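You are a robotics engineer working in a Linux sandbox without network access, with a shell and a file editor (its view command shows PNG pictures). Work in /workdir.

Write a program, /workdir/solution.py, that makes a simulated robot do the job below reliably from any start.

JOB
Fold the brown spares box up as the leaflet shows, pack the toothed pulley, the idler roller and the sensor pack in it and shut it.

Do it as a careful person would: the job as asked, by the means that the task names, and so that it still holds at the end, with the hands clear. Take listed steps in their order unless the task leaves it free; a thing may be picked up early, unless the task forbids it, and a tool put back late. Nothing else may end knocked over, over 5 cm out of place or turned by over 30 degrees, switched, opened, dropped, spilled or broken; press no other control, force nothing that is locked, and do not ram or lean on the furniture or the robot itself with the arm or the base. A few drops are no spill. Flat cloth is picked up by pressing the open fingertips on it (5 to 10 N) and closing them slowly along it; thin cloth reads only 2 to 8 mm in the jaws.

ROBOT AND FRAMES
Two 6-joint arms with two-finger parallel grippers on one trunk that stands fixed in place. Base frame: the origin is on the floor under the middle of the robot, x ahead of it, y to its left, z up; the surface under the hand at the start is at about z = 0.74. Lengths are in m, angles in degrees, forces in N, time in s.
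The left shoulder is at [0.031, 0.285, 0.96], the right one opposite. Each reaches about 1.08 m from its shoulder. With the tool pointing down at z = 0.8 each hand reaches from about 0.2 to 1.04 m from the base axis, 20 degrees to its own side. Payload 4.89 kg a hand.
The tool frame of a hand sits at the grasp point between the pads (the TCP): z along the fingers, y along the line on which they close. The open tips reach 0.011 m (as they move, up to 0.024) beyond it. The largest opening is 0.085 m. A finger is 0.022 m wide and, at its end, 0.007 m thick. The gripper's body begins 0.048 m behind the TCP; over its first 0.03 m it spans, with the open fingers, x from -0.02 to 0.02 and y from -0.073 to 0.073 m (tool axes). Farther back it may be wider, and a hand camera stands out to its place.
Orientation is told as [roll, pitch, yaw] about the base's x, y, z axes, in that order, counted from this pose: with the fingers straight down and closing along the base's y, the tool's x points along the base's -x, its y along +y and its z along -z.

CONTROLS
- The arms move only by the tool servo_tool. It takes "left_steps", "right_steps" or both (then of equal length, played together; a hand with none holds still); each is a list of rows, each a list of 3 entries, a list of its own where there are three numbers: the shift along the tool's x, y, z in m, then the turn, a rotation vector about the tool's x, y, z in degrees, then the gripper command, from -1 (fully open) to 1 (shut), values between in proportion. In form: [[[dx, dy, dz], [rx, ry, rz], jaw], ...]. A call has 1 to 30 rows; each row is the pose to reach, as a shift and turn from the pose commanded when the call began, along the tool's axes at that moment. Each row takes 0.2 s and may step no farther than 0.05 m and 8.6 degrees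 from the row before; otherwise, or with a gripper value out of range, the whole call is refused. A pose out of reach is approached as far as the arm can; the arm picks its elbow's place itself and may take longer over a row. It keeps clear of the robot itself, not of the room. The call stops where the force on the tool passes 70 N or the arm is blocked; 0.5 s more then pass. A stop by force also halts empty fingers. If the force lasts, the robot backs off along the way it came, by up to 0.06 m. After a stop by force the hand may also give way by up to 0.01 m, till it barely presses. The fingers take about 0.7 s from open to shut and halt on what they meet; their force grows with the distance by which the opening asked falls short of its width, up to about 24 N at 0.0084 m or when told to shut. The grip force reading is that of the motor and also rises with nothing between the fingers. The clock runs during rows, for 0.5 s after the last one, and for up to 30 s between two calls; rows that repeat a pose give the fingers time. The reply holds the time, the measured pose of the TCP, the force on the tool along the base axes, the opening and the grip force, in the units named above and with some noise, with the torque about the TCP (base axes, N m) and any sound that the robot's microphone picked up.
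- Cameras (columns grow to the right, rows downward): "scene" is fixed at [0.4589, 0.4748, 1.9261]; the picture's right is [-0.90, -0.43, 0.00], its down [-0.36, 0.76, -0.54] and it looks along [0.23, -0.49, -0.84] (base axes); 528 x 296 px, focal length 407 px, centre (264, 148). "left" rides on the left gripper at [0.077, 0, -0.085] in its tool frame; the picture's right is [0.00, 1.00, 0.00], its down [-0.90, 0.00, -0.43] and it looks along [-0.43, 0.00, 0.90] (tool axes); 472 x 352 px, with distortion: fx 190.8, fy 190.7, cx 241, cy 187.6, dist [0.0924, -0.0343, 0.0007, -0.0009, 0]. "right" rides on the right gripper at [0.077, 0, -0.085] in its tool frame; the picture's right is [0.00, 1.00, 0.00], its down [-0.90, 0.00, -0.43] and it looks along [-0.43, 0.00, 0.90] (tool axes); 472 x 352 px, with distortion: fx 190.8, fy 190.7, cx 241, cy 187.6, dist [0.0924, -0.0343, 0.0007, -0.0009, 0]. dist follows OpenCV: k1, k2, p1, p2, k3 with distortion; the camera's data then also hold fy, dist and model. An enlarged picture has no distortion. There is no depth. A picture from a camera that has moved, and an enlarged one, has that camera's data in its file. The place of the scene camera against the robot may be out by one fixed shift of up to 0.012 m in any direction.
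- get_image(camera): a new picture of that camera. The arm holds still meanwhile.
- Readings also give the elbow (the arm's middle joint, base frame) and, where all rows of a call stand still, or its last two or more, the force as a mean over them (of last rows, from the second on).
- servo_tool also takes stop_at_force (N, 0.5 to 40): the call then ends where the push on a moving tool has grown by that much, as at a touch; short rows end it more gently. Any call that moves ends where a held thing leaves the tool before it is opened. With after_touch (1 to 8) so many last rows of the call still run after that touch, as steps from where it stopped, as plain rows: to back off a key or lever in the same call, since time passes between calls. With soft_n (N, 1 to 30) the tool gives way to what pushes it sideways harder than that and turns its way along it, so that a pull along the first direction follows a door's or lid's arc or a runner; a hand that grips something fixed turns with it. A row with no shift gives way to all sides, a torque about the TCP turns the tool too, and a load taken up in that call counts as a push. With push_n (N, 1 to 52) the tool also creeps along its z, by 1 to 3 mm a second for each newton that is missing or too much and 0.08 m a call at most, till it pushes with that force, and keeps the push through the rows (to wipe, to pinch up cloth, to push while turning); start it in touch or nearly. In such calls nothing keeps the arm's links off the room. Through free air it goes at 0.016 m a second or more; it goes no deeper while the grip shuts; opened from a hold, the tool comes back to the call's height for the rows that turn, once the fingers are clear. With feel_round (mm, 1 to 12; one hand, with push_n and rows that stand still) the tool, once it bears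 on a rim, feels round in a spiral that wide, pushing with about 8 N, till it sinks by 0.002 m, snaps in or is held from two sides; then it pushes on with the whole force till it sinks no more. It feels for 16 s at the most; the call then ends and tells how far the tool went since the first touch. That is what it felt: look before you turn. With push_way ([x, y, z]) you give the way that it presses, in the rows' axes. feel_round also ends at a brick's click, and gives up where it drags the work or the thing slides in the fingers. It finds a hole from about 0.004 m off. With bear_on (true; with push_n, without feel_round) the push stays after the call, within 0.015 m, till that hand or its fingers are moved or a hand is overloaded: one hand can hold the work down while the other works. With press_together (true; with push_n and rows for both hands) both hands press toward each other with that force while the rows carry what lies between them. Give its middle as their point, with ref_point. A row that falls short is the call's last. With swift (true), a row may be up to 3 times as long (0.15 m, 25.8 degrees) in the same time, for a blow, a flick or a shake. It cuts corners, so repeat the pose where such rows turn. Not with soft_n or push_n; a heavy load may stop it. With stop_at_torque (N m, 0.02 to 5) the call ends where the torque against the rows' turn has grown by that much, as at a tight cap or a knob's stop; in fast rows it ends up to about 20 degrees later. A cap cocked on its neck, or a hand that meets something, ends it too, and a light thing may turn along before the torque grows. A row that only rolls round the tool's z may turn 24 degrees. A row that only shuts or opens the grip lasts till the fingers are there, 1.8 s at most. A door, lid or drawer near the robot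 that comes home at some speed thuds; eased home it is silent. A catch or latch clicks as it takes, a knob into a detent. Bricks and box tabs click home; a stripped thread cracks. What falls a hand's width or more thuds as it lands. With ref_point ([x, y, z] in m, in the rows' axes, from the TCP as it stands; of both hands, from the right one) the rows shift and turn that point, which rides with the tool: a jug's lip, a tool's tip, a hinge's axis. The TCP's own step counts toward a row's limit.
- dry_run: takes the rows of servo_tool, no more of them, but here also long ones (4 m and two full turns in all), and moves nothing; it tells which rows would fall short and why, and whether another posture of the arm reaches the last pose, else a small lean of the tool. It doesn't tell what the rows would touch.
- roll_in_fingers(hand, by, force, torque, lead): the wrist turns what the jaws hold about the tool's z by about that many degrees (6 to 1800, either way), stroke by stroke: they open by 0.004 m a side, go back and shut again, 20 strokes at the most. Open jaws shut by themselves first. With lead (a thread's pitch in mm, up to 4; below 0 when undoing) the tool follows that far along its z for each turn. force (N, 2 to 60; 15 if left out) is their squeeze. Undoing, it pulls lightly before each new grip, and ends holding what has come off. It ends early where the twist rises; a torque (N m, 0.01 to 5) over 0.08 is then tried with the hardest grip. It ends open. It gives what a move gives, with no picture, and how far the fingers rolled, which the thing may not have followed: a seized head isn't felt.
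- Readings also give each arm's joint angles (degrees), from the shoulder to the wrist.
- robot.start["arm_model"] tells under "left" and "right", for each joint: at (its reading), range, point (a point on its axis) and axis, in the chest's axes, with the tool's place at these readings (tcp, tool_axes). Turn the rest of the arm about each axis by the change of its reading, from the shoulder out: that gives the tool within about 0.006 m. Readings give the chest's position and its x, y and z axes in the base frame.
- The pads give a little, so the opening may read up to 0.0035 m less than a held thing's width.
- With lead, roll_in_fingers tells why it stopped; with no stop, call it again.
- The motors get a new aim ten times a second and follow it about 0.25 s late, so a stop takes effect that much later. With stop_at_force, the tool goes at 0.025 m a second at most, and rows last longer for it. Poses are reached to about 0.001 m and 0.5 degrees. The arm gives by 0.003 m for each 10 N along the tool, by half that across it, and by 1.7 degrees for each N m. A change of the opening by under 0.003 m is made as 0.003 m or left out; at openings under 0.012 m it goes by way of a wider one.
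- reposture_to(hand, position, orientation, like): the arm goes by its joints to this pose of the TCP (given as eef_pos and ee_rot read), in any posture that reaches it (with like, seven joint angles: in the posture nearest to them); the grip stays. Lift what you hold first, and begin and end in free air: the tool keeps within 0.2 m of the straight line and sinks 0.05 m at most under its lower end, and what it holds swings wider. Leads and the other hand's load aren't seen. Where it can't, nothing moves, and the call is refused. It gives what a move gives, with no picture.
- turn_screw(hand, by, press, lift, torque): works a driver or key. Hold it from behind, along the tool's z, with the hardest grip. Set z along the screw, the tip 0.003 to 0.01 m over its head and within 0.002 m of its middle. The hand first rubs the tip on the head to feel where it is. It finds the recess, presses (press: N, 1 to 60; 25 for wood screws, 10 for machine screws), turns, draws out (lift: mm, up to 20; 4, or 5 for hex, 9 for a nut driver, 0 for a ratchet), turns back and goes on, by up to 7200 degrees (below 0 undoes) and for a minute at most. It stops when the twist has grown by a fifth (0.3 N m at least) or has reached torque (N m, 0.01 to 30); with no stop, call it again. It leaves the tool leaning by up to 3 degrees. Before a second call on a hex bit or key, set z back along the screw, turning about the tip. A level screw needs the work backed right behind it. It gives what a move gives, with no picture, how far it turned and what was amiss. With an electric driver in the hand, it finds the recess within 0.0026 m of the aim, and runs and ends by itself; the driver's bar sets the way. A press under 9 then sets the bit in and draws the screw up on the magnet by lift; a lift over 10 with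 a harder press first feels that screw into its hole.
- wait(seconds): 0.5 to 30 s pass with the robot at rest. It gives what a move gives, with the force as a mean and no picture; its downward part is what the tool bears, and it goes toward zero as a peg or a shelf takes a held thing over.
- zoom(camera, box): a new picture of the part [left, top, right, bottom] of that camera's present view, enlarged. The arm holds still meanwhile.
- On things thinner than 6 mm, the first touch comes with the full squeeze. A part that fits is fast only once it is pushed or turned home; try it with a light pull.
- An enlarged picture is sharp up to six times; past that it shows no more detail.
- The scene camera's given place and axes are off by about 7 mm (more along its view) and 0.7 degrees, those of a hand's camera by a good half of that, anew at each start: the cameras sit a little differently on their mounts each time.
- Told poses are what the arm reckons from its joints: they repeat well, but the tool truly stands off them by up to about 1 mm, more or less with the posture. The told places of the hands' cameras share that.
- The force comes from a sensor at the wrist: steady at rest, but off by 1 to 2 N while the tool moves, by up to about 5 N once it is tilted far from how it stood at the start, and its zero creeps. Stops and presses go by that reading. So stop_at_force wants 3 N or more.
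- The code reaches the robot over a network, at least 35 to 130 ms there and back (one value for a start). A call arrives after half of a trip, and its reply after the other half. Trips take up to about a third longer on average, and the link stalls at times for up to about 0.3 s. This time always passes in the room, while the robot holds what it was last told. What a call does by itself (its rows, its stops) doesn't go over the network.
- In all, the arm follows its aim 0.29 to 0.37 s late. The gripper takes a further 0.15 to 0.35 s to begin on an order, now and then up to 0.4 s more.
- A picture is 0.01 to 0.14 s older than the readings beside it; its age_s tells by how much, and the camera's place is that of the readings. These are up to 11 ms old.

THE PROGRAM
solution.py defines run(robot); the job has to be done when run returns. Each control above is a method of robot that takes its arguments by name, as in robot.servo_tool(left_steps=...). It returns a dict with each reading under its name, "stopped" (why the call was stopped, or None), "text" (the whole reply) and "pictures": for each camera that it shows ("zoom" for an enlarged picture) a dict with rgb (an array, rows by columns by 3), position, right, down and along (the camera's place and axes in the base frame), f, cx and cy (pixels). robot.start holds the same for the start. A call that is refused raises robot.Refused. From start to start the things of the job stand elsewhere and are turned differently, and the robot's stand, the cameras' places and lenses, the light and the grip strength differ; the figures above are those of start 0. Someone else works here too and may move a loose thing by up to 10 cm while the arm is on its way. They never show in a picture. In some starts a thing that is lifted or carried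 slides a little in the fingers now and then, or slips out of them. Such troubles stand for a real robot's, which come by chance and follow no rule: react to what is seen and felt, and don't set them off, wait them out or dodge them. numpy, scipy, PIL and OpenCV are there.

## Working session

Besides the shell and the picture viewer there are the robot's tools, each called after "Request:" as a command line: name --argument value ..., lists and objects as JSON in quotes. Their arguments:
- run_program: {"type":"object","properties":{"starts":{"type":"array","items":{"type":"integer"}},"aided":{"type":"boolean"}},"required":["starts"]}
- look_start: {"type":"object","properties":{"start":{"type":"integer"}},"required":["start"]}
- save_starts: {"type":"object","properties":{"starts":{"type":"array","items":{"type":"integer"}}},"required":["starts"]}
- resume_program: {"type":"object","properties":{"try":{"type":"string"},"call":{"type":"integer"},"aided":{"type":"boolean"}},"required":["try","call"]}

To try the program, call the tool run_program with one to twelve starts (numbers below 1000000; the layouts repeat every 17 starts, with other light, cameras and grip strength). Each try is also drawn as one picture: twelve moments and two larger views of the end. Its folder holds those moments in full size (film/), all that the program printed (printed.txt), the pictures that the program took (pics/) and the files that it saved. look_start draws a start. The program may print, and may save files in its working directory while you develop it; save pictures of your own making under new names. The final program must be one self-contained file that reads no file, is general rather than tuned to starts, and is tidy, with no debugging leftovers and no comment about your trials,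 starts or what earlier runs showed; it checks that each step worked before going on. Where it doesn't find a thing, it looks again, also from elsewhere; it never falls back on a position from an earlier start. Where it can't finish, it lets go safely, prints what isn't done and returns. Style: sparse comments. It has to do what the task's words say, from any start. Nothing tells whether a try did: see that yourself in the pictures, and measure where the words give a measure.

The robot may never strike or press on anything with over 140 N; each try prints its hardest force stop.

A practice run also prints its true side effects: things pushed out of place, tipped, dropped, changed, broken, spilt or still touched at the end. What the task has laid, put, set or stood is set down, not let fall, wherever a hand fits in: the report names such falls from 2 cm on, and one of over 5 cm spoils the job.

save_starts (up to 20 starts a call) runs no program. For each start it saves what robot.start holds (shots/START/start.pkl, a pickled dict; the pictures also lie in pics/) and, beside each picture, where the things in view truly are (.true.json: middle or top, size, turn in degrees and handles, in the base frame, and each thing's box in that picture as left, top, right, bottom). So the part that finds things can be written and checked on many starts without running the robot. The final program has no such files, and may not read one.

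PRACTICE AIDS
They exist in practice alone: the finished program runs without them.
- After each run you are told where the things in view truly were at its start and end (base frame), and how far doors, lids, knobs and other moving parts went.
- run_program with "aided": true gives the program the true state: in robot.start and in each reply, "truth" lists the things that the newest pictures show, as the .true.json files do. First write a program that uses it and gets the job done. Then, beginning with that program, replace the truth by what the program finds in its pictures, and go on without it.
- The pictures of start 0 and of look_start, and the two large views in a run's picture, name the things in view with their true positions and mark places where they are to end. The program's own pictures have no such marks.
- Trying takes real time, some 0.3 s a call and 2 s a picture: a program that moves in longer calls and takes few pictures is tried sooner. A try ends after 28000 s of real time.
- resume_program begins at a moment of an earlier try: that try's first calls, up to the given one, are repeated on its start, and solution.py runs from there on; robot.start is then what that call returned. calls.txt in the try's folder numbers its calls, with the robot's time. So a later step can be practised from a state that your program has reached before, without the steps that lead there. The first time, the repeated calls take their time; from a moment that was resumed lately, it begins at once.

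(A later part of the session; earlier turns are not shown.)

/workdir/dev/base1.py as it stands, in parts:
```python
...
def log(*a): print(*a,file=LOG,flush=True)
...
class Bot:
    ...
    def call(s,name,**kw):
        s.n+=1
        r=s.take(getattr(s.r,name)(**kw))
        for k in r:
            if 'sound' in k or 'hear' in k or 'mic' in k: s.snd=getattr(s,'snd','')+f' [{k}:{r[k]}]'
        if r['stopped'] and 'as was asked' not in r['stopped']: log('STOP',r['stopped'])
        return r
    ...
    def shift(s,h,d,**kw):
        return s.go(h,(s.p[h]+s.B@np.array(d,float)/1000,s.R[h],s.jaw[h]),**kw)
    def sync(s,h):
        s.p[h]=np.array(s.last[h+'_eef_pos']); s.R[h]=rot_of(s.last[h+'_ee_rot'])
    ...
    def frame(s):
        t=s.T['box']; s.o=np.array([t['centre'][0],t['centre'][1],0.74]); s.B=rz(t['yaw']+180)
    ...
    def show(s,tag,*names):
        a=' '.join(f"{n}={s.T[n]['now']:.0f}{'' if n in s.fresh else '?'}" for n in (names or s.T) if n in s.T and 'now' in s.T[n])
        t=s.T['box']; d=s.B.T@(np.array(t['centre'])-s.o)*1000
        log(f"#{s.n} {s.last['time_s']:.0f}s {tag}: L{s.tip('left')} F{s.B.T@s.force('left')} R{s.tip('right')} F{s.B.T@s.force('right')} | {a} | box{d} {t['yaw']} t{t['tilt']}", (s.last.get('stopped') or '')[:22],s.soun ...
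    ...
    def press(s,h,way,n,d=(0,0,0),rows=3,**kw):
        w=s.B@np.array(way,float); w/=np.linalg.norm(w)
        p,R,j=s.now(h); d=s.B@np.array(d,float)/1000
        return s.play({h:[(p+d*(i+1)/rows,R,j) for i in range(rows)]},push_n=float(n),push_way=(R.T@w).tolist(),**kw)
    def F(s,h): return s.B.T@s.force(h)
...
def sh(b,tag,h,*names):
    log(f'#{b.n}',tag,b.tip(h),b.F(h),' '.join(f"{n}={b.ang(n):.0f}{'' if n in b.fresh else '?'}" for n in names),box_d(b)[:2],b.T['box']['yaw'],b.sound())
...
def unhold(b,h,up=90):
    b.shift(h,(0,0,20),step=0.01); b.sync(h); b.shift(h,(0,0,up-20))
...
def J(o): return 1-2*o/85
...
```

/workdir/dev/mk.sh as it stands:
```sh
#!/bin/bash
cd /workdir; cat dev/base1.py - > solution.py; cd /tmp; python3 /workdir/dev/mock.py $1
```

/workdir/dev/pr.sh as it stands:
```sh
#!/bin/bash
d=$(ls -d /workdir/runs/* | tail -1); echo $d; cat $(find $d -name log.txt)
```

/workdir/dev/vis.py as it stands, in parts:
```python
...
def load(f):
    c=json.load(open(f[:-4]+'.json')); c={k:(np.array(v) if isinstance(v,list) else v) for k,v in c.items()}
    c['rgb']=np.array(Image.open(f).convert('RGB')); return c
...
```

```bash
cd /workdir
dev/mk.sh <<'E'
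def run(robot):
    b=Bot(robot); b.call('get_image',camera='left'); b.frame(); P=b.pose; h='left'
    N=('FW','WT','IW','LS','RS','RF')
    O=lambda y,z,o,ln=0:P((0,y,z),0,(0,ln),J(o),(0,o/2))
    def go(*w,**k):
        for i in range(4):
            r=b.go(h,*w,**k)
            if 'held thing' not in (r['stopped'] or ''): break
        return r
    b.go(h,O(150,90,75,25),O(135,34,75,25),step=0.02)
    b.go(h,*[O(88.5+45*np.cos(t),1.4+45*np.sin(t),75,25) for t in np.radians(np.linspace(52,89,5))],step=0.006); sh(b,'up',h,*N)
    b.go(h,O(89,46,36,25),step=0.002);b.go(h,O(89,46,36,25)); sh(b,'narrow',h,*N)
    for z,ln,o in ((44,12,35),(41,3,32),(37,0,28),(33,0,23),(29,0,18),(25,0,14),(22,0,11)):
        r=go(O(89,z,o,ln),step=0.002); sh(b,f"p{z} {b.last['left_opening']}",h,*N)
        if r['stopped'] or b.F(h)[2]>25: return
    b.call('get_image',camera='left')
    r=go(P((0,83,20),0,(0,0),1)); log(r['text'].split('time_s')[0],[k for k in r if 'left' not in k and 'right' not in k]); sh(b,f"shut {b.last['left_opening']}",h,*N)
    r=go(P((0,83,16),0,(0,0),1),step=0.002); log(r['text'].split('time_s')[0]); sh(b,f"down {b.last['left_opening']}",h,*N)
    go(P((0,83,18),0,(0,0),J(30))); b.call('wait',seconds=1); sh(b,'open',h,*N)
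    b.call('get_image',camera='left');b.call('wait',seconds=0.5); b.show('end')
E
```

```text
mock ok 14 calls 22 s
```

Request:
resume_program --try "030_start3" --call 130 --aided true

```text
start 3: the program ran to its end; ended at 311 s after 19 calls; force stops 1, the hardest at 70 N; side effects: spares box is still touched; spares box inner is still touched; picture: runs/033_start3/film.png
truly, at the start (base frame, m): brown spares box middle [0.65, -0.151, 0.741], turned -169.0 degrees; toothed pulley middle [0.625, 0.118, 0.75], turned -167.0 degrees; brown spares box inside top [0.65, -0.153, 0.743], turned -169.0 degrees; idler roller middle [0.855, 0.053, 0.75], turned 4.0 degrees; sensor pack middle [0.659, 0.209, 0.75], turned -80.0 degrees; brown spares box back wall middle [0.671, -0.262, 0.741], turned to -0.0 degrees (shut 90.0, open 0.0); brown spares box right back ear middle [0.555, -0.284, 0.741], turned to 0.0 degrees (shut 90.0, open 0.0); brown spares box left back ear middle [0.787, -0.24, 0.741], turned to 0.0 degrees (shut 90.0, open 0.0); brown spares box right side middle [0.534, -0.173, 0.741], turned to 0.0 degrees (shut 90.0, open 0.0); brown spares box left side middle [0.766, -0.129, 0.741], turned to 0.0 degrees (shut 90.0, open 0.0); brown spares box lid middle [0.691, -0.368, 0.741], turned to 0.0 degrees (shut 90.0, open 0.0); brown spares box right lid wing middle [0.586, -0.392, 0.741], turned to 0.0 degrees (shut 90.0, open 0.0); brown spares box front wall middle [0.629, -0.04, 0.741], turned to -0.0 degrees (shut 90.0, open 0.0); brown spares box left lid wing middle [0.797, -0.352, 0.741], turned to 0.0 degrees (shut 90.0, open 0.0); leaflet middle [0.955, -0.231, 0.873], turned -95.0 degrees; brown spares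 box wall top middle [0.623, -0.01, 0.741], turned to -0.0 degrees (shut 90.0, open 0.0)
truly, at the end (base frame, m): brown spares box middle [0.644, -0.144, 0.741], turned -169.0 degrees; toothed pulley middle [0.625, 0.118, 0.75], turned -167.0 degrees; brown spares box inside top [0.645, -0.145, 0.743], turned -169.0 degrees; idler roller middle [0.855, 0.053, 0.75], turned 4.0 degrees; sensor pack middle [0.659, 0.209, 0.75], turned -80.0 degrees; brown spares box inner wall middle [0.631, -0.075, 0.77], turned to 60.7 degrees (shut 90.0, open 0.0); brown spares box front wall middle [0.627, -0.058, 0.768], turned to 88.7 degrees (shut 90.0, open 0.0); brown spares box wall top middle [0.628, -0.061, 0.794], turned to 95.1 degrees (shut 90.0, open 0.0); brown spares box right front ear middle [0.567, -0.074, 0.768], turned to 89.5 degrees (shut 90.0, open 0.0); brown spares box back wall middle [0.666, -0.255, 0.741], turned to 0.0 degrees (shut 90.0, open 0.0); brown spares box right back ear middle [0.6, -0.24, 0.768], turned to 84.1 degrees (shut 90.0, open 0.0); brown spares box left back ear middle [0.722, -0.215, 0.768], turned to 86.5 degrees (shut 90.0, open 0.0); brown spares box right side middle [0.555, -0.161, 0.768], turned to 89.9 degrees (shut 90.0, open 0.0); brown spares box left side middle [0.734, -0.126, 0.768], turned to 90.0 degrees (shut 90.0, open 0.0); brown spares box lid middle [0.688, -0.361, 0.742], turned to -0.0 degrees (shut 90.0, open 0.0); brown spares box right lid wing middle [0.583, -0.385, 0.742], turned to 0.0 degrees (shut 90.0, open 0.0)
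truly, parts that move: brown spares box back wall turns from 90 (shut) to 0 (open) degrees: -0 at the start, -0 to 0.2 on the way, 0 at the end; brown spares box right back ear turns from 90 (shut) to 0 (open) degrees: 0 at the start, 0 to 84.2 on the way, 84.1 at the end; brown spares box left back ear turns from 90 (shut) to 0 (open) degrees: 0 at the start, 0 to 86.6 on the way, 86.5 at the end; brown spares box right side turns from 90 (shut) to 0 (open) degrees: 0 at the start, 0 to 90 on the way, 89.9 at the end; brown spares box left side turns from 90 (shut) to 0 (open) degrees: 0 at the start, 0 to 90.1 on the way, 90 at the end; brown spares box lid turns from 90 (shut) to 0 (open) degrees: 0 at the start, -0.2 to 0 on the way, -0 at the end; brown spares box right lid wing turns from 90 (shut) to 0 (open) degrees: 0 at the start, 0 to 0 on the way, 0 at the end; brown spares box front wall turns from 90 (shut) to 0 (open) degrees: -0 at the start, -0 to 90 on the way, 88.7 at the end
```

```bash
cd /workdir; dev/pr.sh
```

```text
/workdir/runs/033_start3
#3 up [ 0.2 55.  62.4] [-1.1  3.1  0.2] FW=88 WT=56 IW=32 LS=88 RS=89 RF=89 [0. 0.] -169.0 
#5 narrow [ 0.1 71.9 53.8] [-1.3  1.5 -1.3] FW=89 WT=57 IW=32 LS=88 RS=89 RF=90 [0. 0.] -169.0 
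#6 p44 0.0347 [ 0.4 71.5 47.6] [-0.5  2.   0.1] FW=89 WT=70 IW=38 LS=88 RS=89 RF=90 [0. 0.] -169.0 
#7 p41 0.0318 [ 0.1 73.  42.4] [0.3 0.3 2.1] FW=89 WT=80 IW=42 LS=88 RS=89 RF=90 [0. 0.] -169.0 
#8 p37 0.0304 [-0.4 74.6 37.9] [0.3 0.4 3. ] FW=88 WT=87 IW=45 LS=89 RS=89 RF=90 [0. 0.] -169.0 
#9 p33 0.0227 [-0.2 76.3 34.1] [-0.7 -0.4  4. ] FW=90 WT=94 IW=52 LS=90 RS=90 RF=90 [0. 0.] -169.0 
#10 p29 0.0185 [ 0.  78.7 31.4] [-1.6 -0.7  5.6] FW=90 WT=97 IW=61 LS=90 RS=90 RF=90 [0. 0.] -169.0 
#11 p25 0.0178 [ 0.3 79.3 30.9] [-0.6 -3.  10.1] FW=89 WT=97 IW=63 LS=90 RS=90 RF=90 [0. 0.] -169.0 
SHORT left [-0.9  3.8 -8.8] 
#12 p22 0.0178 [ 0.2 79.3 30.8] [-3.5 -4.8 16.7] FW=89 WT=97 IW=63 LS=90 RS=90 RF=90 [0. 0.] -169.0 
SHORT left [ -0.8   3.1 -10.6] 
 ['stopped', 'text', 'time_s', 'chest position', 'chest axes', 'truth', 'pictures']
#14 shut 0.0178 [ 0.3 79.4 30.6] [ -4.3 -11.2  36. ] FW=89 WT=96 IW=64 LS=90 RS=90 RF=90 [0. 0.] -169.0 
SHORT left [ -0.8   2.9 -14.4] 

#15 down 0.0178 [ 0.4 79.6 30.4] [ -8.  -12.3  63.5] FW=89 WT=96 IW=64 LS=90 RS=90 RF=90 [0. 0.] -169.0 
STOP stopped in row 1 (left hand): the force on the tool passed its limit at 70 N (the readings are from after the stop); the commanded pose is now the measured one
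#17 open [ 2.3 81.5 13.3] [ 1.1 -2.4 -0.3] FW=89 WT=95 IW=61 LS=90 RS=90 RF=90 [0.6 2.9] -169.0 
#19 311s end: L[ 2.3 81.5 13.3] F[ 1.1 -2.2 -0.4] R[  0.7 -39.2   3.6] F[-1.1  0.4  5.7] | WT=95 IW=61 BW=0 RB=84 LB=86 FW=89 RS=90 LS=90 LF=90 RF=90 LID=-0 | box[0.6 2.9 1. ] -169.0 t0  
```

```bash
cd /workdir; cat >> dev/base1.py <<'E'
def gox(b,h,*w,**k):
    for i in range(5):
        r=b.go(h,*w,**k)
        if 'held thing' not in (r['stopped'] or ''): break
    t=r['text'].split('time_s')[0].strip()
    if t: log('TEXT',t)
    return r
E
dev/mk.sh <<'E'
def run(robot):
    b=Bot(robot); b.call('get_image',camera='left'); b.frame(); P=b.pose; h='left'
    N=('FW','WT','IW','LS','RS','RF')
    O=lambda y,z,o,ln=0:P((0,y,z),0,(0,ln),J(o),(0,o/2))
    go=lambda *w,**k:gox(b,h,*w,**k)
    b.go(h,O(150,90,75,25),O(135,34,75,25),step=0.02)
    b.go(h,*[O(88.5+45*np.cos(t),1.4+45*np.sin(t),75,25) for t in np.radians(np.linspace(52,89,5))],step=0.006); sh(b,'up',h,*N)
    b.go(h,O(89,46,36,25),step=0.002);b.go(h,O(89,46,36,25)); sh(b,'narrow',h,*N)
    for z,ln,o in ((41,3,36),(30,0,36),(20,0,36),(12,0,36),(11,0,28),(11,0,22),(12,0,16),(12,0,12)):
        r=go(O(89,z,o,ln),step=0.003); sh(b,f"p{z} {b.last['left_opening']}",h,*N)
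        if r['stopped'] or b.F(h)[2]>25: return
    b.call('get_image',camera='left')
    r=go(P((0,83.5,12),0,(0,0),1)); sh(b,f"shut {b.last['left_opening']}",h,*N)
    r=go(P((0,83.5,8),0,(0,0),1),step=0.002); sh(b,f"down {b.last['left_opening']}",h,*N)
    go(P((0,83,10),0,(0,0),J(30))); b.call('wait',seconds=1); sh(b,'open',h,*N)
    b.call('get_image',camera='left');b.call('wait',seconds=0.5); b.show('end')
E
```

```text
mock ok 15 calls 23 s
```

Request:
resume_program --try "030_start3" --call 130 --aided true

```text
start 3: the program ran to its end; ended at 314 s after 20 calls; force stops 0; side effects: spares box is still touched; picture: runs/034_start3/film.png
truly, at the start (base frame, m): brown spares box middle [0.65, -0.151, 0.741], turned -169.0 degrees; toothed pulley middle [0.625, 0.118, 0.75], turned -167.0 degrees; brown spares box inside top [0.65, -0.153, 0.743], turned -169.0 degrees; idler roller middle [0.855, 0.053, 0.75], turned 4.0 degrees; sensor pack middle [0.659, 0.209, 0.75], turned -80.0 degrees; brown spares box back wall middle [0.671, -0.262, 0.741], turned to -0.0 degrees (shut 90.0, open 0.0); brown spares box right back ear middle [0.555, -0.284, 0.741], turned to 0.0 degrees (shut 90.0, open 0.0); brown spares box left back ear middle [0.787, -0.24, 0.741], turned to 0.0 degrees (shut 90.0, open 0.0); brown spares box right side middle [0.534, -0.173, 0.741], turned to 0.0 degrees (shut 90.0, open 0.0); brown spares box left side middle [0.766, -0.129, 0.741], turned to 0.0 degrees (shut 90.0, open 0.0); brown spares box lid middle [0.691, -0.368, 0.741], turned to 0.0 degrees (shut 90.0, open 0.0); brown spares box right lid wing middle [0.586, -0.392, 0.741], turned to 0.0 degrees (shut 90.0, open 0.0); brown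 spares box front wall middle [0.629, -0.04, 0.741], turned to -0.0 degrees (shut 90.0, open 0.0); brown spares box left lid wing middle [0.797, -0.352, 0.741], turned to 0.0 degrees (shut 90.0, open 0.0); leaflet middle [0.955, -0.231, 0.873], turned -95.0 degrees; brown spares box wall top middle [0.623, -0.01, 0.741], turned to -0.0 degrees (shut 90.0, open 0.0)
truly, at the end (base frame, m): brown spares box middle [0.644, -0.147, 0.741], turned -169.0 degrees; toothed pulley middle [0.625, 0.118, 0.75], turned -167.0 degrees; brown spares box inside top [0.644, -0.149, 0.743], turned -169.0 degrees; idler roller middle [0.855, 0.053, 0.75], turned 4.0 degrees; sensor pack middle [0.659, 0.209, 0.75], turned -80.0 degrees; brown spares box inner wall middle [0.628, -0.069, 0.77], turned to 101.9 degrees (shut 90.0, open 0.0); brown spares box front wall middle [0.627, -0.062, 0.768], turned to 89.6 degrees (shut 90.0, open 0.0); brown spares box wall top middle [0.627, -0.065, 0.795], turned to 77.1 degrees (shut 90.0, open 0.0); brown spares box right front ear middle [0.566, -0.078, 0.768], turned to 89.6 degrees (shut 90.0, open 0.0); brown spares box back wall middle [0.666, -0.258, 0.742], turned to 0.2 degrees (shut 90.0, open 0.0); brown spares box right back ear middle [0.6, -0.244, 0.768], turned to 84.2 degrees (shut 90.0, open 0.0); brown spares box left back ear middle [0.722, -0.218, 0.768], turned to 86.6 degrees (shut 90.0, open 0.0); brown spares box right side middle [0.554, -0.165, 0.768], turned to 89.9 degrees (shut 90.0, open 0.0); brown spares box left side middle [0.734, -0.129, 0.768], turned to 89.7 degrees (shut 90.0, open 0.0); brown spares box lid middle [0.688, -0.364, 0.742], turned to -0.3 degrees (shut 90.0, open 0.0); brown spares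 box right lid wing middle [0.583, -0.389, 0.742], turned to 0.0 degrees (shut 90.0, open 0.0)
truly, parts that move: brown spares box back wall turns from 90 (shut) to 0 (open) degrees: -0 at the start, -0 to 0.2 on the way, 0.2 at the end; brown spares box right back ear turns from 90 (shut) to 0 (open) degrees: 0 at the start, 0 to 84.2 on the way, 84.2 at the end; brown spares box left back ear turns from 90 (shut) to 0 (open) degrees: 0 at the start, 0 to 86.6 on the way, 86.6 at the end; brown spares box right side turns from 90 (shut) to 0 (open) degrees: 0 at the start, 0 to 90 on the way, 89.9 at the end; brown spares box left side turns from 90 (shut) to 0 (open) degrees: 0 at the start, 0 to 90 on the way, 89.7 at the end; brown spares box lid turns from 90 (shut) to 0 (open) degrees: 0 at the start, -0.3 to 0 on the way, -0.3 at the end; brown spares box right lid wing turns from 90 (shut) to 0 (open) degrees: 0 at the start, 0 to 0 on the way, 0 at the end; brown spares box front wall turns from 90 (shut) to 0 (open) degrees: -0 at the start, -0 to 90 on the way, 89.6 at the end
```

```bash
cd /workdir; dev/pr.sh
```

```text
/workdir/runs/034_start3
#3 up [ 0.2 55.2 62.2] [-2.5  3.1 -0.6] FW=87 WT=56 IW=32 LS=88 RS=89 RF=89 [0. 0.] -169.0 
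#5 narrow [ 0.4 72.1 53.4] [-1.4  1.3  0. ] FW=89 WT=58 IW=32 LS=88 RS=89 RF=90 [0. 0.] -169.0 
#6 p41 0.0364 [ 0.3 70.5 42.6] [-0.4  1.5  2.2] FW=89 WT=78 IW=41 LS=88 RS=89 RF=90 [0. 0.] -169.0 
#7 p30 0.0367 [-0.  69.9 31.2] [0.5 0.8 2.7] FW=89 WT=87 IW=46 LS=89 RS=89 RF=90 [0. 0.] -169.0 
#8 p20 0.0367 [-0.3 70.1 20.7] [ 0.3 -0.8  2.1] FW=89 WT=92 IW=50 LS=89 RS=89 RF=90 [0. 0.] -169.0 
#9 p12 0.0367 [-0.1 70.1 12.3] [ 0.2 -0.7  2. ] FW=88 WT=94 IW=54 LS=90 RS=90 RF=90 [0. 0.] -169.0 
#10 p11 0.0283 [ 0.5 73.8 11.2] [-1.3 -0.6  1. ] FW=89 WT=96 IW=60 LS=90 RS=90 RF=90 [0. 0.] -169.0 
#11 p11 0.0252 [ 0.2 75.6 10.6] [ 0.3 -5.3 -0.7] FW=89 WT=96 IW=64 LS=90 RS=90 RF=90 [0. 0.] -169.0 
#12 p12 0.0192 [ 0.3 78.4 11.1] [ 0.4 -6.5 -0.4] FW=89 WT=80 IW=88 LS=90 RS=90 RF=90 [0. 0.] -169.0 
#13 p12 0.0147 [-0.  80.8 12. ] [-0.2 -4.1  0. ] FW=89 WT=72 IW=102 LS=90 RS=90 RF=90 [0. 0.] -169.0 
#15 shut 0.0091 [ 0.2 83.2 11.9] [-1.6  1.6  1.5] FW=90 WT=71 IW=109 LS=90 RS=90 RF=90 [0. 0.] -169.0 
#16 down 0.0091 [ 0.2 83.2 11.8] [-2.4  3.4  7.4] FW=90 WT=71 IW=109 LS=90 RS=90 RF=90 [0. 0.] -169.0 
#18 open [ 0.6 82.6  9.4] [-0.  -0.2 -0.5] FW=90 WT=77 IW=102 LS=90 RS=90 RF=90 [0. 0.] -169.0 
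#20 314s end: L[ 0.6 82.6  9.5] F[-0.1 -0.4 -0.6] R[ -0.6 -40.    2.8] F[ 0.1  1.2 30.2] | WT=77 IW=102 BW=0 RB=84 LB=87 FW=90 RS=90 LS=90 LF=90 RF=90 LID=-0 | box[0. 0. 1.] -169.0 t0  
```

```bash
cd /workdir; tail -1 runs/034_start3/calls.txt
dev/mk.sh <<'E'
def run(robot):
    b=Bot(robot); b.call('get_image',camera='left'); b.frame(); P=b.pose; h='left'
    N=('FW','WT','IW','LS','RS','RF')
    go=lambda *w,**k:gox(b,h,*w,**k)
    go(P((0,83,75),0,(0,0),J(30)),step=0.015); go(P((0,81,75),0,(0,-5),1),P((0,81,62),0,(0,-5),1)); b.call('get_image',camera='left'); sh(b,'over',h,*N)
    for n in (10,20,30):
        r=b.press(h,(0,0,-1),n,rows=10); sh(b,f'iron{n}',h,*N); log(r['text'].split('time_s')[0],[k for k in r if 'left' not in k and 'right' not in k])
    r=b.call('wait',seconds=3); sh(b,'dwell',h,*N)
    b.shift(h,(0,0,25),step=0.005); b.sync(h); sh(b,'off',h,*N)
    go(P((0,100,130),0,(0,0),-1)); b.call('get_image',camera='left');b.call('wait',seconds=3); sh(b,'free',h,*N)
    unhold(b,'right',150); b.go('right',P((0,-150,200),0,(0,0),-1))
    b.call('get_image',camera='left'); b.call('get_image',camera='right'); b.call('get_image',camera='scene');b.call('wait',seconds=0.5); b.show('end')
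E
```

```text
150 314.1 s wait
mock ok 11 calls 22 s
```

Request:
resume_program --try "034_start3" --call 150 --aided true

```text
start 3: the program ran to its end; ended at 343 s after 19 calls; force stops 0; side effects: none; picture: runs/035_start3/film.png
truly, at the start (base frame, m): brown spares box middle [0.65, -0.151, 0.741], turned -169.0 degrees; toothed pulley middle [0.625, 0.118, 0.75], turned -167.0 degrees; brown spares box inside top [0.65, -0.153, 0.743], turned -169.0 degrees; idler roller middle [0.855, 0.053, 0.75], turned 4.0 degrees; sensor pack middle [0.659, 0.209, 0.75], turned -80.0 degrees; brown spares box back wall middle [0.671, -0.262, 0.741], turned to -0.0 degrees (shut 90.0, open 0.0); brown spares box right back ear middle [0.555, -0.284, 0.741], turned to 0.0 degrees (shut 90.0, open 0.0); brown spares box left back ear middle [0.787, -0.24, 0.741], turned to 0.0 degrees (shut 90.0, open 0.0); brown spares box right side middle [0.534, -0.173, 0.741], turned to 0.0 degrees (shut 90.0, open 0.0); brown spares box left side middle [0.766, -0.129, 0.741], turned to 0.0 degrees (shut 90.0, open 0.0); brown spares box lid middle [0.691, -0.368, 0.741], turned to 0.0 degrees (shut 90.0, open 0.0); brown spares box right lid wing middle [0.586, -0.392, 0.741], turned to 0.0 degrees (shut 90.0, open 0.0); brown spares box front wall middle [0.629, -0.04, 0.741], turned to -0.0 degrees (shut 90.0, open 0.0); brown spares box left lid wing middle [0.797, -0.352, 0.741], turned to 0.0 degrees (shut 90.0, open 0.0); leaflet middle [0.955, -0.231, 0.873], turned -95.0 degrees; brown spares box wall top middle [0.623, -0.01, 0.741], turned to -0.0 degrees (shut 90.0, open 0.0)
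truly, at the end (base frame, m): brown spares box middle [0.643, -0.147, 0.742], turned -169.0 degrees; toothed pulley middle [0.625, 0.118, 0.75], turned -167.0 degrees; brown spares box inside top [0.643, -0.149, 0.743], turned -169.0 degrees; idler roller middle [0.855, 0.053, 0.75], turned 4.0 degrees; sensor pack middle [0.659, 0.209, 0.75], turned -80.0 degrees; brown spares box wall top middle [0.626, -0.065, 0.794], turned to 94.0 degrees (shut 90.0, open 0.0); brown spares box front wall middle [0.625, -0.062, 0.768], turned to 89.5 degrees (shut 90.0, open 0.0); brown spares box inner wall middle [0.627, -0.069, 0.768], turned to 85.2 degrees (shut 90.0, open 0.0); brown spares box right front ear middle [0.565, -0.078, 0.768], turned to 89.6 degrees (shut 90.0, open 0.0); brown spares box left side middle [0.733, -0.129, 0.768], turned to 89.7 degrees (shut 90.0, open 0.0); brown spares box right side middle [0.553, -0.165, 0.768], turned to 89.9 degrees (shut 90.0, open 0.0); brown spares box left back ear middle [0.721, -0.218, 0.768], turned to 86.6 degrees (shut 90.0, open 0.0); brown spares box right back ear middle [0.599, -0.244, 0.768], turned to 84.2 degrees (shut 90.0, open 0.0); brown spares box back wall middle [0.665, -0.258, 0.742], turned to -0.0 degrees (shut 90.0, open 0.0); brown spares box lid middle [0.687, -0.364, 0.741], turned to 0.0 degrees (shut 90.0, open 0.0); brown spares box left lid wing middle [0.793, -0.346, 0.742], turned to 0.0 degrees (shut 90.0, open 0.0)
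truly, parts that move: brown spares box back wall turns from 90 (shut) to 0 (open) degrees: -0 at the start, -0 to 0.2 on the way, -0 at the end; brown spares box right back ear turns from 90 (shut) to 0 (open) degrees: 0 at the start, 0 to 84.2 on the way, 84.2 at the end; brown spares box left back ear turns from 90 (shut) to 0 (open) degrees: 0 at the start, 0 to 86.6 on the way, 86.6 at the end; brown spares box right side turns from 90 (shut) to 0 (open) degrees: 0 at the start, 0 to 90 on the way, 89.9 at the end; brown spares box left side turns from 90 (shut) to 0 (open) degrees: 0 at the start, 0 to 90 on the way, 89.7 at the end; brown spares box lid turns from 90 (shut) to 0 (open) degrees: 0 at the start, -0.3 to 0 on the way, 0 at the end; brown spares box right lid wing turns from 90 (shut) to 0 (open) degrees: 0 at the start, 0 to 0 on the way, 0 at the end; brown spares box front wall turns from 90 (shut) to 0 (open) degrees: -0 at the start, -0 to 90.5 on the way, 89.5 at the end
```

```bash
cd /workdir; dev/pr.sh
```

```text
/workdir/runs/035_start3
#4 over [-0.8 80.6 62.2] [ 0.5 -0.7 -0.1] FW=90 WT=77 IW=102 LS=90 RS=90 RF=90 [0. 0.] -169.0 
#5 iron10 [ 0.2 79.6 56.7] [-0.8  0.4  9.7] FW=90 WT=81 IW=98 LS=90 RS=90 RF=90 [0. 0.] -169.0  [heard:click, click]
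 ['stopped', 'text', 'time_s', 'chest position', 'chest axes', 'heard', 'truth', 'pictures']
#6 iron20 [ 0.2 78.8 55.7] [-3.4 -0.4 21.2] FW=90 WT=91 IW=88 LS=90 RS=90 RF=90 [0. 0.] -169.0 
 ['stopped', 'text', 'time_s', 'chest position', 'chest axes', 'truth', 'pictures']
#7 iron30 [ 0.3 78.7 55.3] [-5.3  1.9 29.5] FW=90 WT=94 IW=85 LS=90 RS=90 RF=90 [0. 0.] -169.0 
 ['stopped', 'text', 'time_s', 'chest position', 'chest axes', 'truth', 'pictures']
#8 dwell [ 0.3 78.6 55.3] [-5.3  1.5 29.6] FW=90 WT=94 IW=85 LS=90 RS=90 RF=90 [0. 0.] -169.0 
SHORT left [ 1.1 -1.2 15.4] 
#9 off [-0.7 80.1 64.9] [ 0.3 -0.2 -0.3] FW=90 WT=94 IW=85 LS=90 RS=90 RF=90 [0. 0.] -169.0 
#12 free [  0.2 100.  130.6] [-0.1 -0.3 -0.6] FW=90 WT=94 IW=85 LS=90 RS=90 RF=90 [0. 0.] -169.0 
SHORT right [ 2.7  0.  12.8] 
#19 343s end: L[  0.7  99.4 130. ] F[ 0.1 -0.3 -0.8] R[   0.4 -149.7  199.7] F[-0.   0.4 -0.2] | IW=85 FW=90 WT=94 LF=90? RF=90 BW=-0 RB=84 LB=87 RS=90 LS=90 LID=0 LW=0 | box[-1.   0.2  2. ] -169.0 t0  
```

```bash
cd /workdir
tail -1 runs/035_start3/calls.txt; ls runs/035_start3/pics runs/035_start3/film | tail -40; ls shots/3 shots/3/pics; ls *.png dev/*.png 2>/dev/null | head -50
```

```text
169 342.6 s wait
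runs/035_start3/film:
00_280s.png
01_280s.png
02_296s.png
03_296s.png
04_313s.png
05_313s.png
06_329s.png
07_329s.png
08_341s.png
09_341s.png
10_343s.png
11_343s.png

runs/035_start3/pics:
190_left.json
190_left.png
193_left.json
193_left.png
201_left.json
201_left.png
206_left.json
206_left.png
207_right.json
207_right.png
208_scene.json
208_scene.png
shots/3:
pics
start.pkl

shots/3/pics:
000_left.json
000_left.png
000_left.true.json
000_right.json
000_right.png
000_right.true.json
000_scene.json
000_scene.png
000_scene.true.json
```

View /workdir/runs/035_start3/film.png

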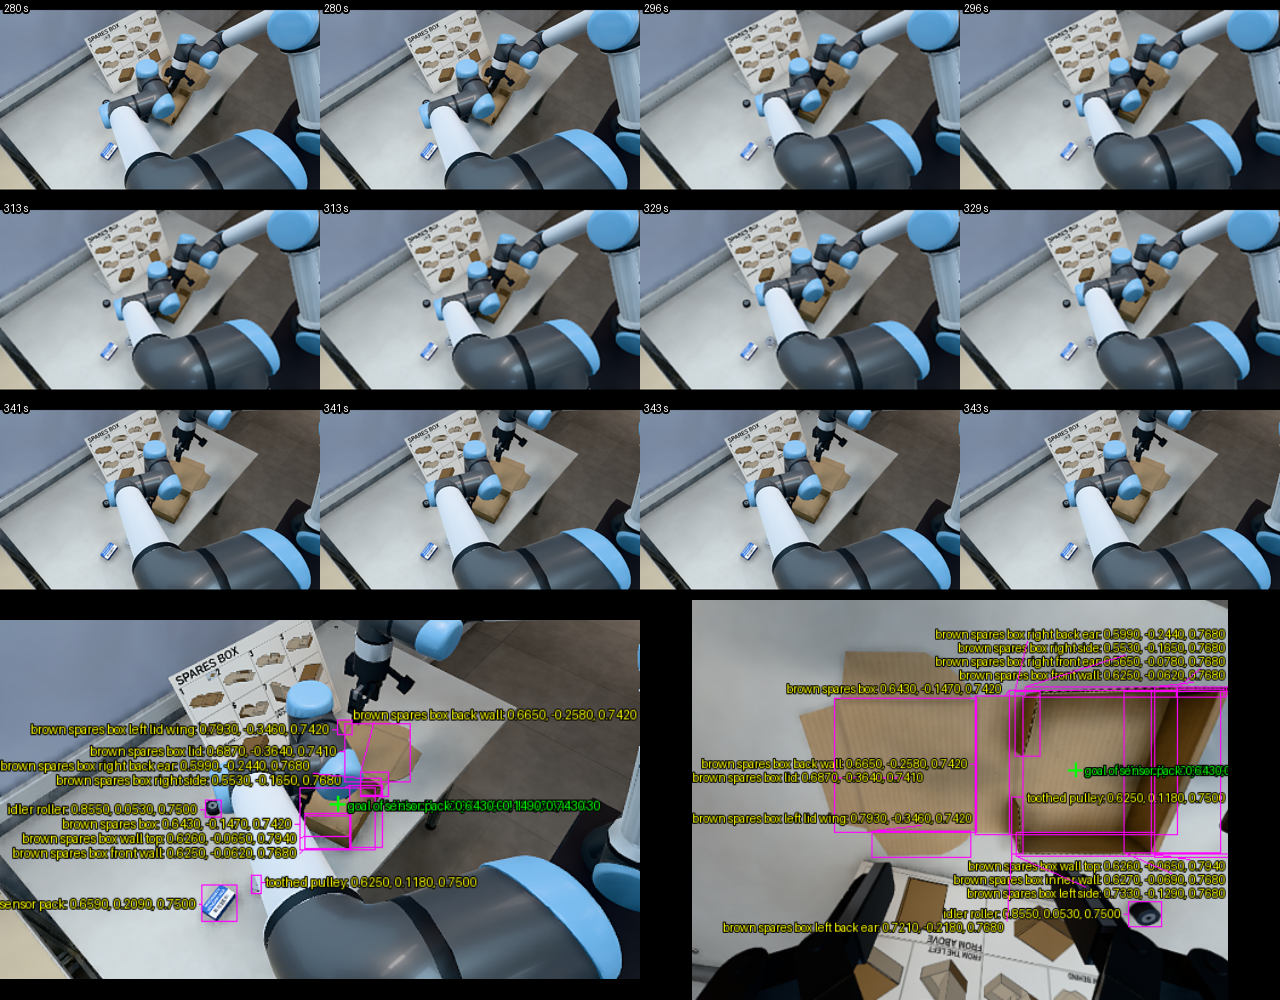

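```bash
cd /workdir; ls /tmp/*.png | head -80; ls runs/002_start3/pics runs/003_start3/pics; python3 - <<'E'
import json,glob,numpy as np
import cv2
W=420
ims=[]
for s in range(17):
    T={}
    for f in glob.glob(f'shots/{s}/pics/*.true.json'):
        for t in json.load(open(f))['things']: T[t['name']]=t
    im=np.full((W,W,3),255,np.uint8)
    def px(p): return (int(W/2-p[1]*300),int(W-10-p[0]*300))
    b=T['brown spares box']; o=np.array(b['centre'][:2]); a=np.radians(b['yaw']+180); R=np.array([[np.cos(a),-np.sin(a)],[np.sin(a),np.cos(a)]])
    out=[(144,143),(87,143),(87,199),(-87,199),(-87,143),(-144,143),(-144,-143),(-87,-143),(-87,-150),(-131,-195),(-131,-280),(-87,-302),(-70,-347),(70,-347),(87,-302),(131,-280),(131,-195),(87,-150),(87,-143),(144,-143)]
    cv2.polylines(im,[np.array([px(o+R@np.array(p)/1000) for p in out])],True,(0,100,200),1)
    for n,c in (('toothed pulley',(120,120,120)),('idler roller',(0,0,0)),('sensor pack',(255,0,0))):
        if n in T: cv2.circle(im,px(T[n]['centre']),7,c,-1)
    if 'leaflet' in T:
        l=T['leaflet']; a=np.radians(l['yaw']); R=np.array([[np.cos(a),-np.sin(a)],[np.sin(a),np.cos(a)]])
        cv2.polylines(im,[np.array([px(np.array(l['centre'][:2])+R@(np.array(p)*l['size'][:2])/2) for p in ((1,1),(1,-1),(-1,-1),(-1,1))])],True,(0,160,0),1)
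    for y in (0.42,-0.42): cv2.circle(im,px((0.06,y)),int(0.92*300),(200,200,255),1); cv2.circle(im,px((0.06,y)),4,(0,0,255),-1)
    cv2.putText(im,str(s),(5,20),0,0.7,(0,0,0),2)
    ims.append(im[40:,20:-10])
ims.append(ims[0]*0+255)
cv2.imwrite('/tmp/lay.png',np.vstack([np.hstack(ims[i*6:i*6+6]) for i in range(3)]))
E
```

```text
/tmp/m.png
runs/002_start3/pics:
000_left.json
000_left.png
000_right.json
000_right.png
000_scene.json
000_scene.png
002_right.json
002_right.png
003_zoom.json
003_zoom.png
004_zoom.json
004_zoom.png
005_zoom.json
005_zoom.png
006_zoom.json
006_zoom.png
007_zoom.json
007_zoom.png
008_zoom.json
008_zoom.png
011_right.json
011_right.png

runs/003_start3/pics:
000_left.json
000_left.png
000_right.json
000_right.png
000_scene.json
000_scene.png
003_right.json
003_right.png
004_zoom.json
004_zoom.png
005_zoom.json
005_zoom.png
006_zoom.json
006_zoom.png
007_zoom.json
007_zoom.png
008_zoom.json
008_zoom.png
009_zoom.json
009_zoom.png
010_zoom.json
010_zoom.png
011_zoom.json
011_zoom.png
012_zoom.json
012_zoom.png
013_zoom.json
013_zoom.png
014_zoom.json
014_zoom.png
015_zoom.json
015_zoom.png
018_right.json
018_right.png
019_zoom.json
019_zoom.png
020_zoom.json
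020_zoom.png
021_zoom.json
021_zoom.png
022_zoom.json
022_zoom.png
023_zoom.json
023_zoom.png
024_zoom.json
024_zoom.png
025_zoom.json
025_zoom.png
026_zoom.json
026_zoom.png
027_zoom.json
027_zoom.png
028_zoom.json
028_zoom.png
029_zoom.json
029_zoom.png
030_zoom.json
030_zoom.png
031_zoom.json
031_zoom.png
032_zoom.json
032_zoom.png
033_zoom.json
033_zoom.png
```

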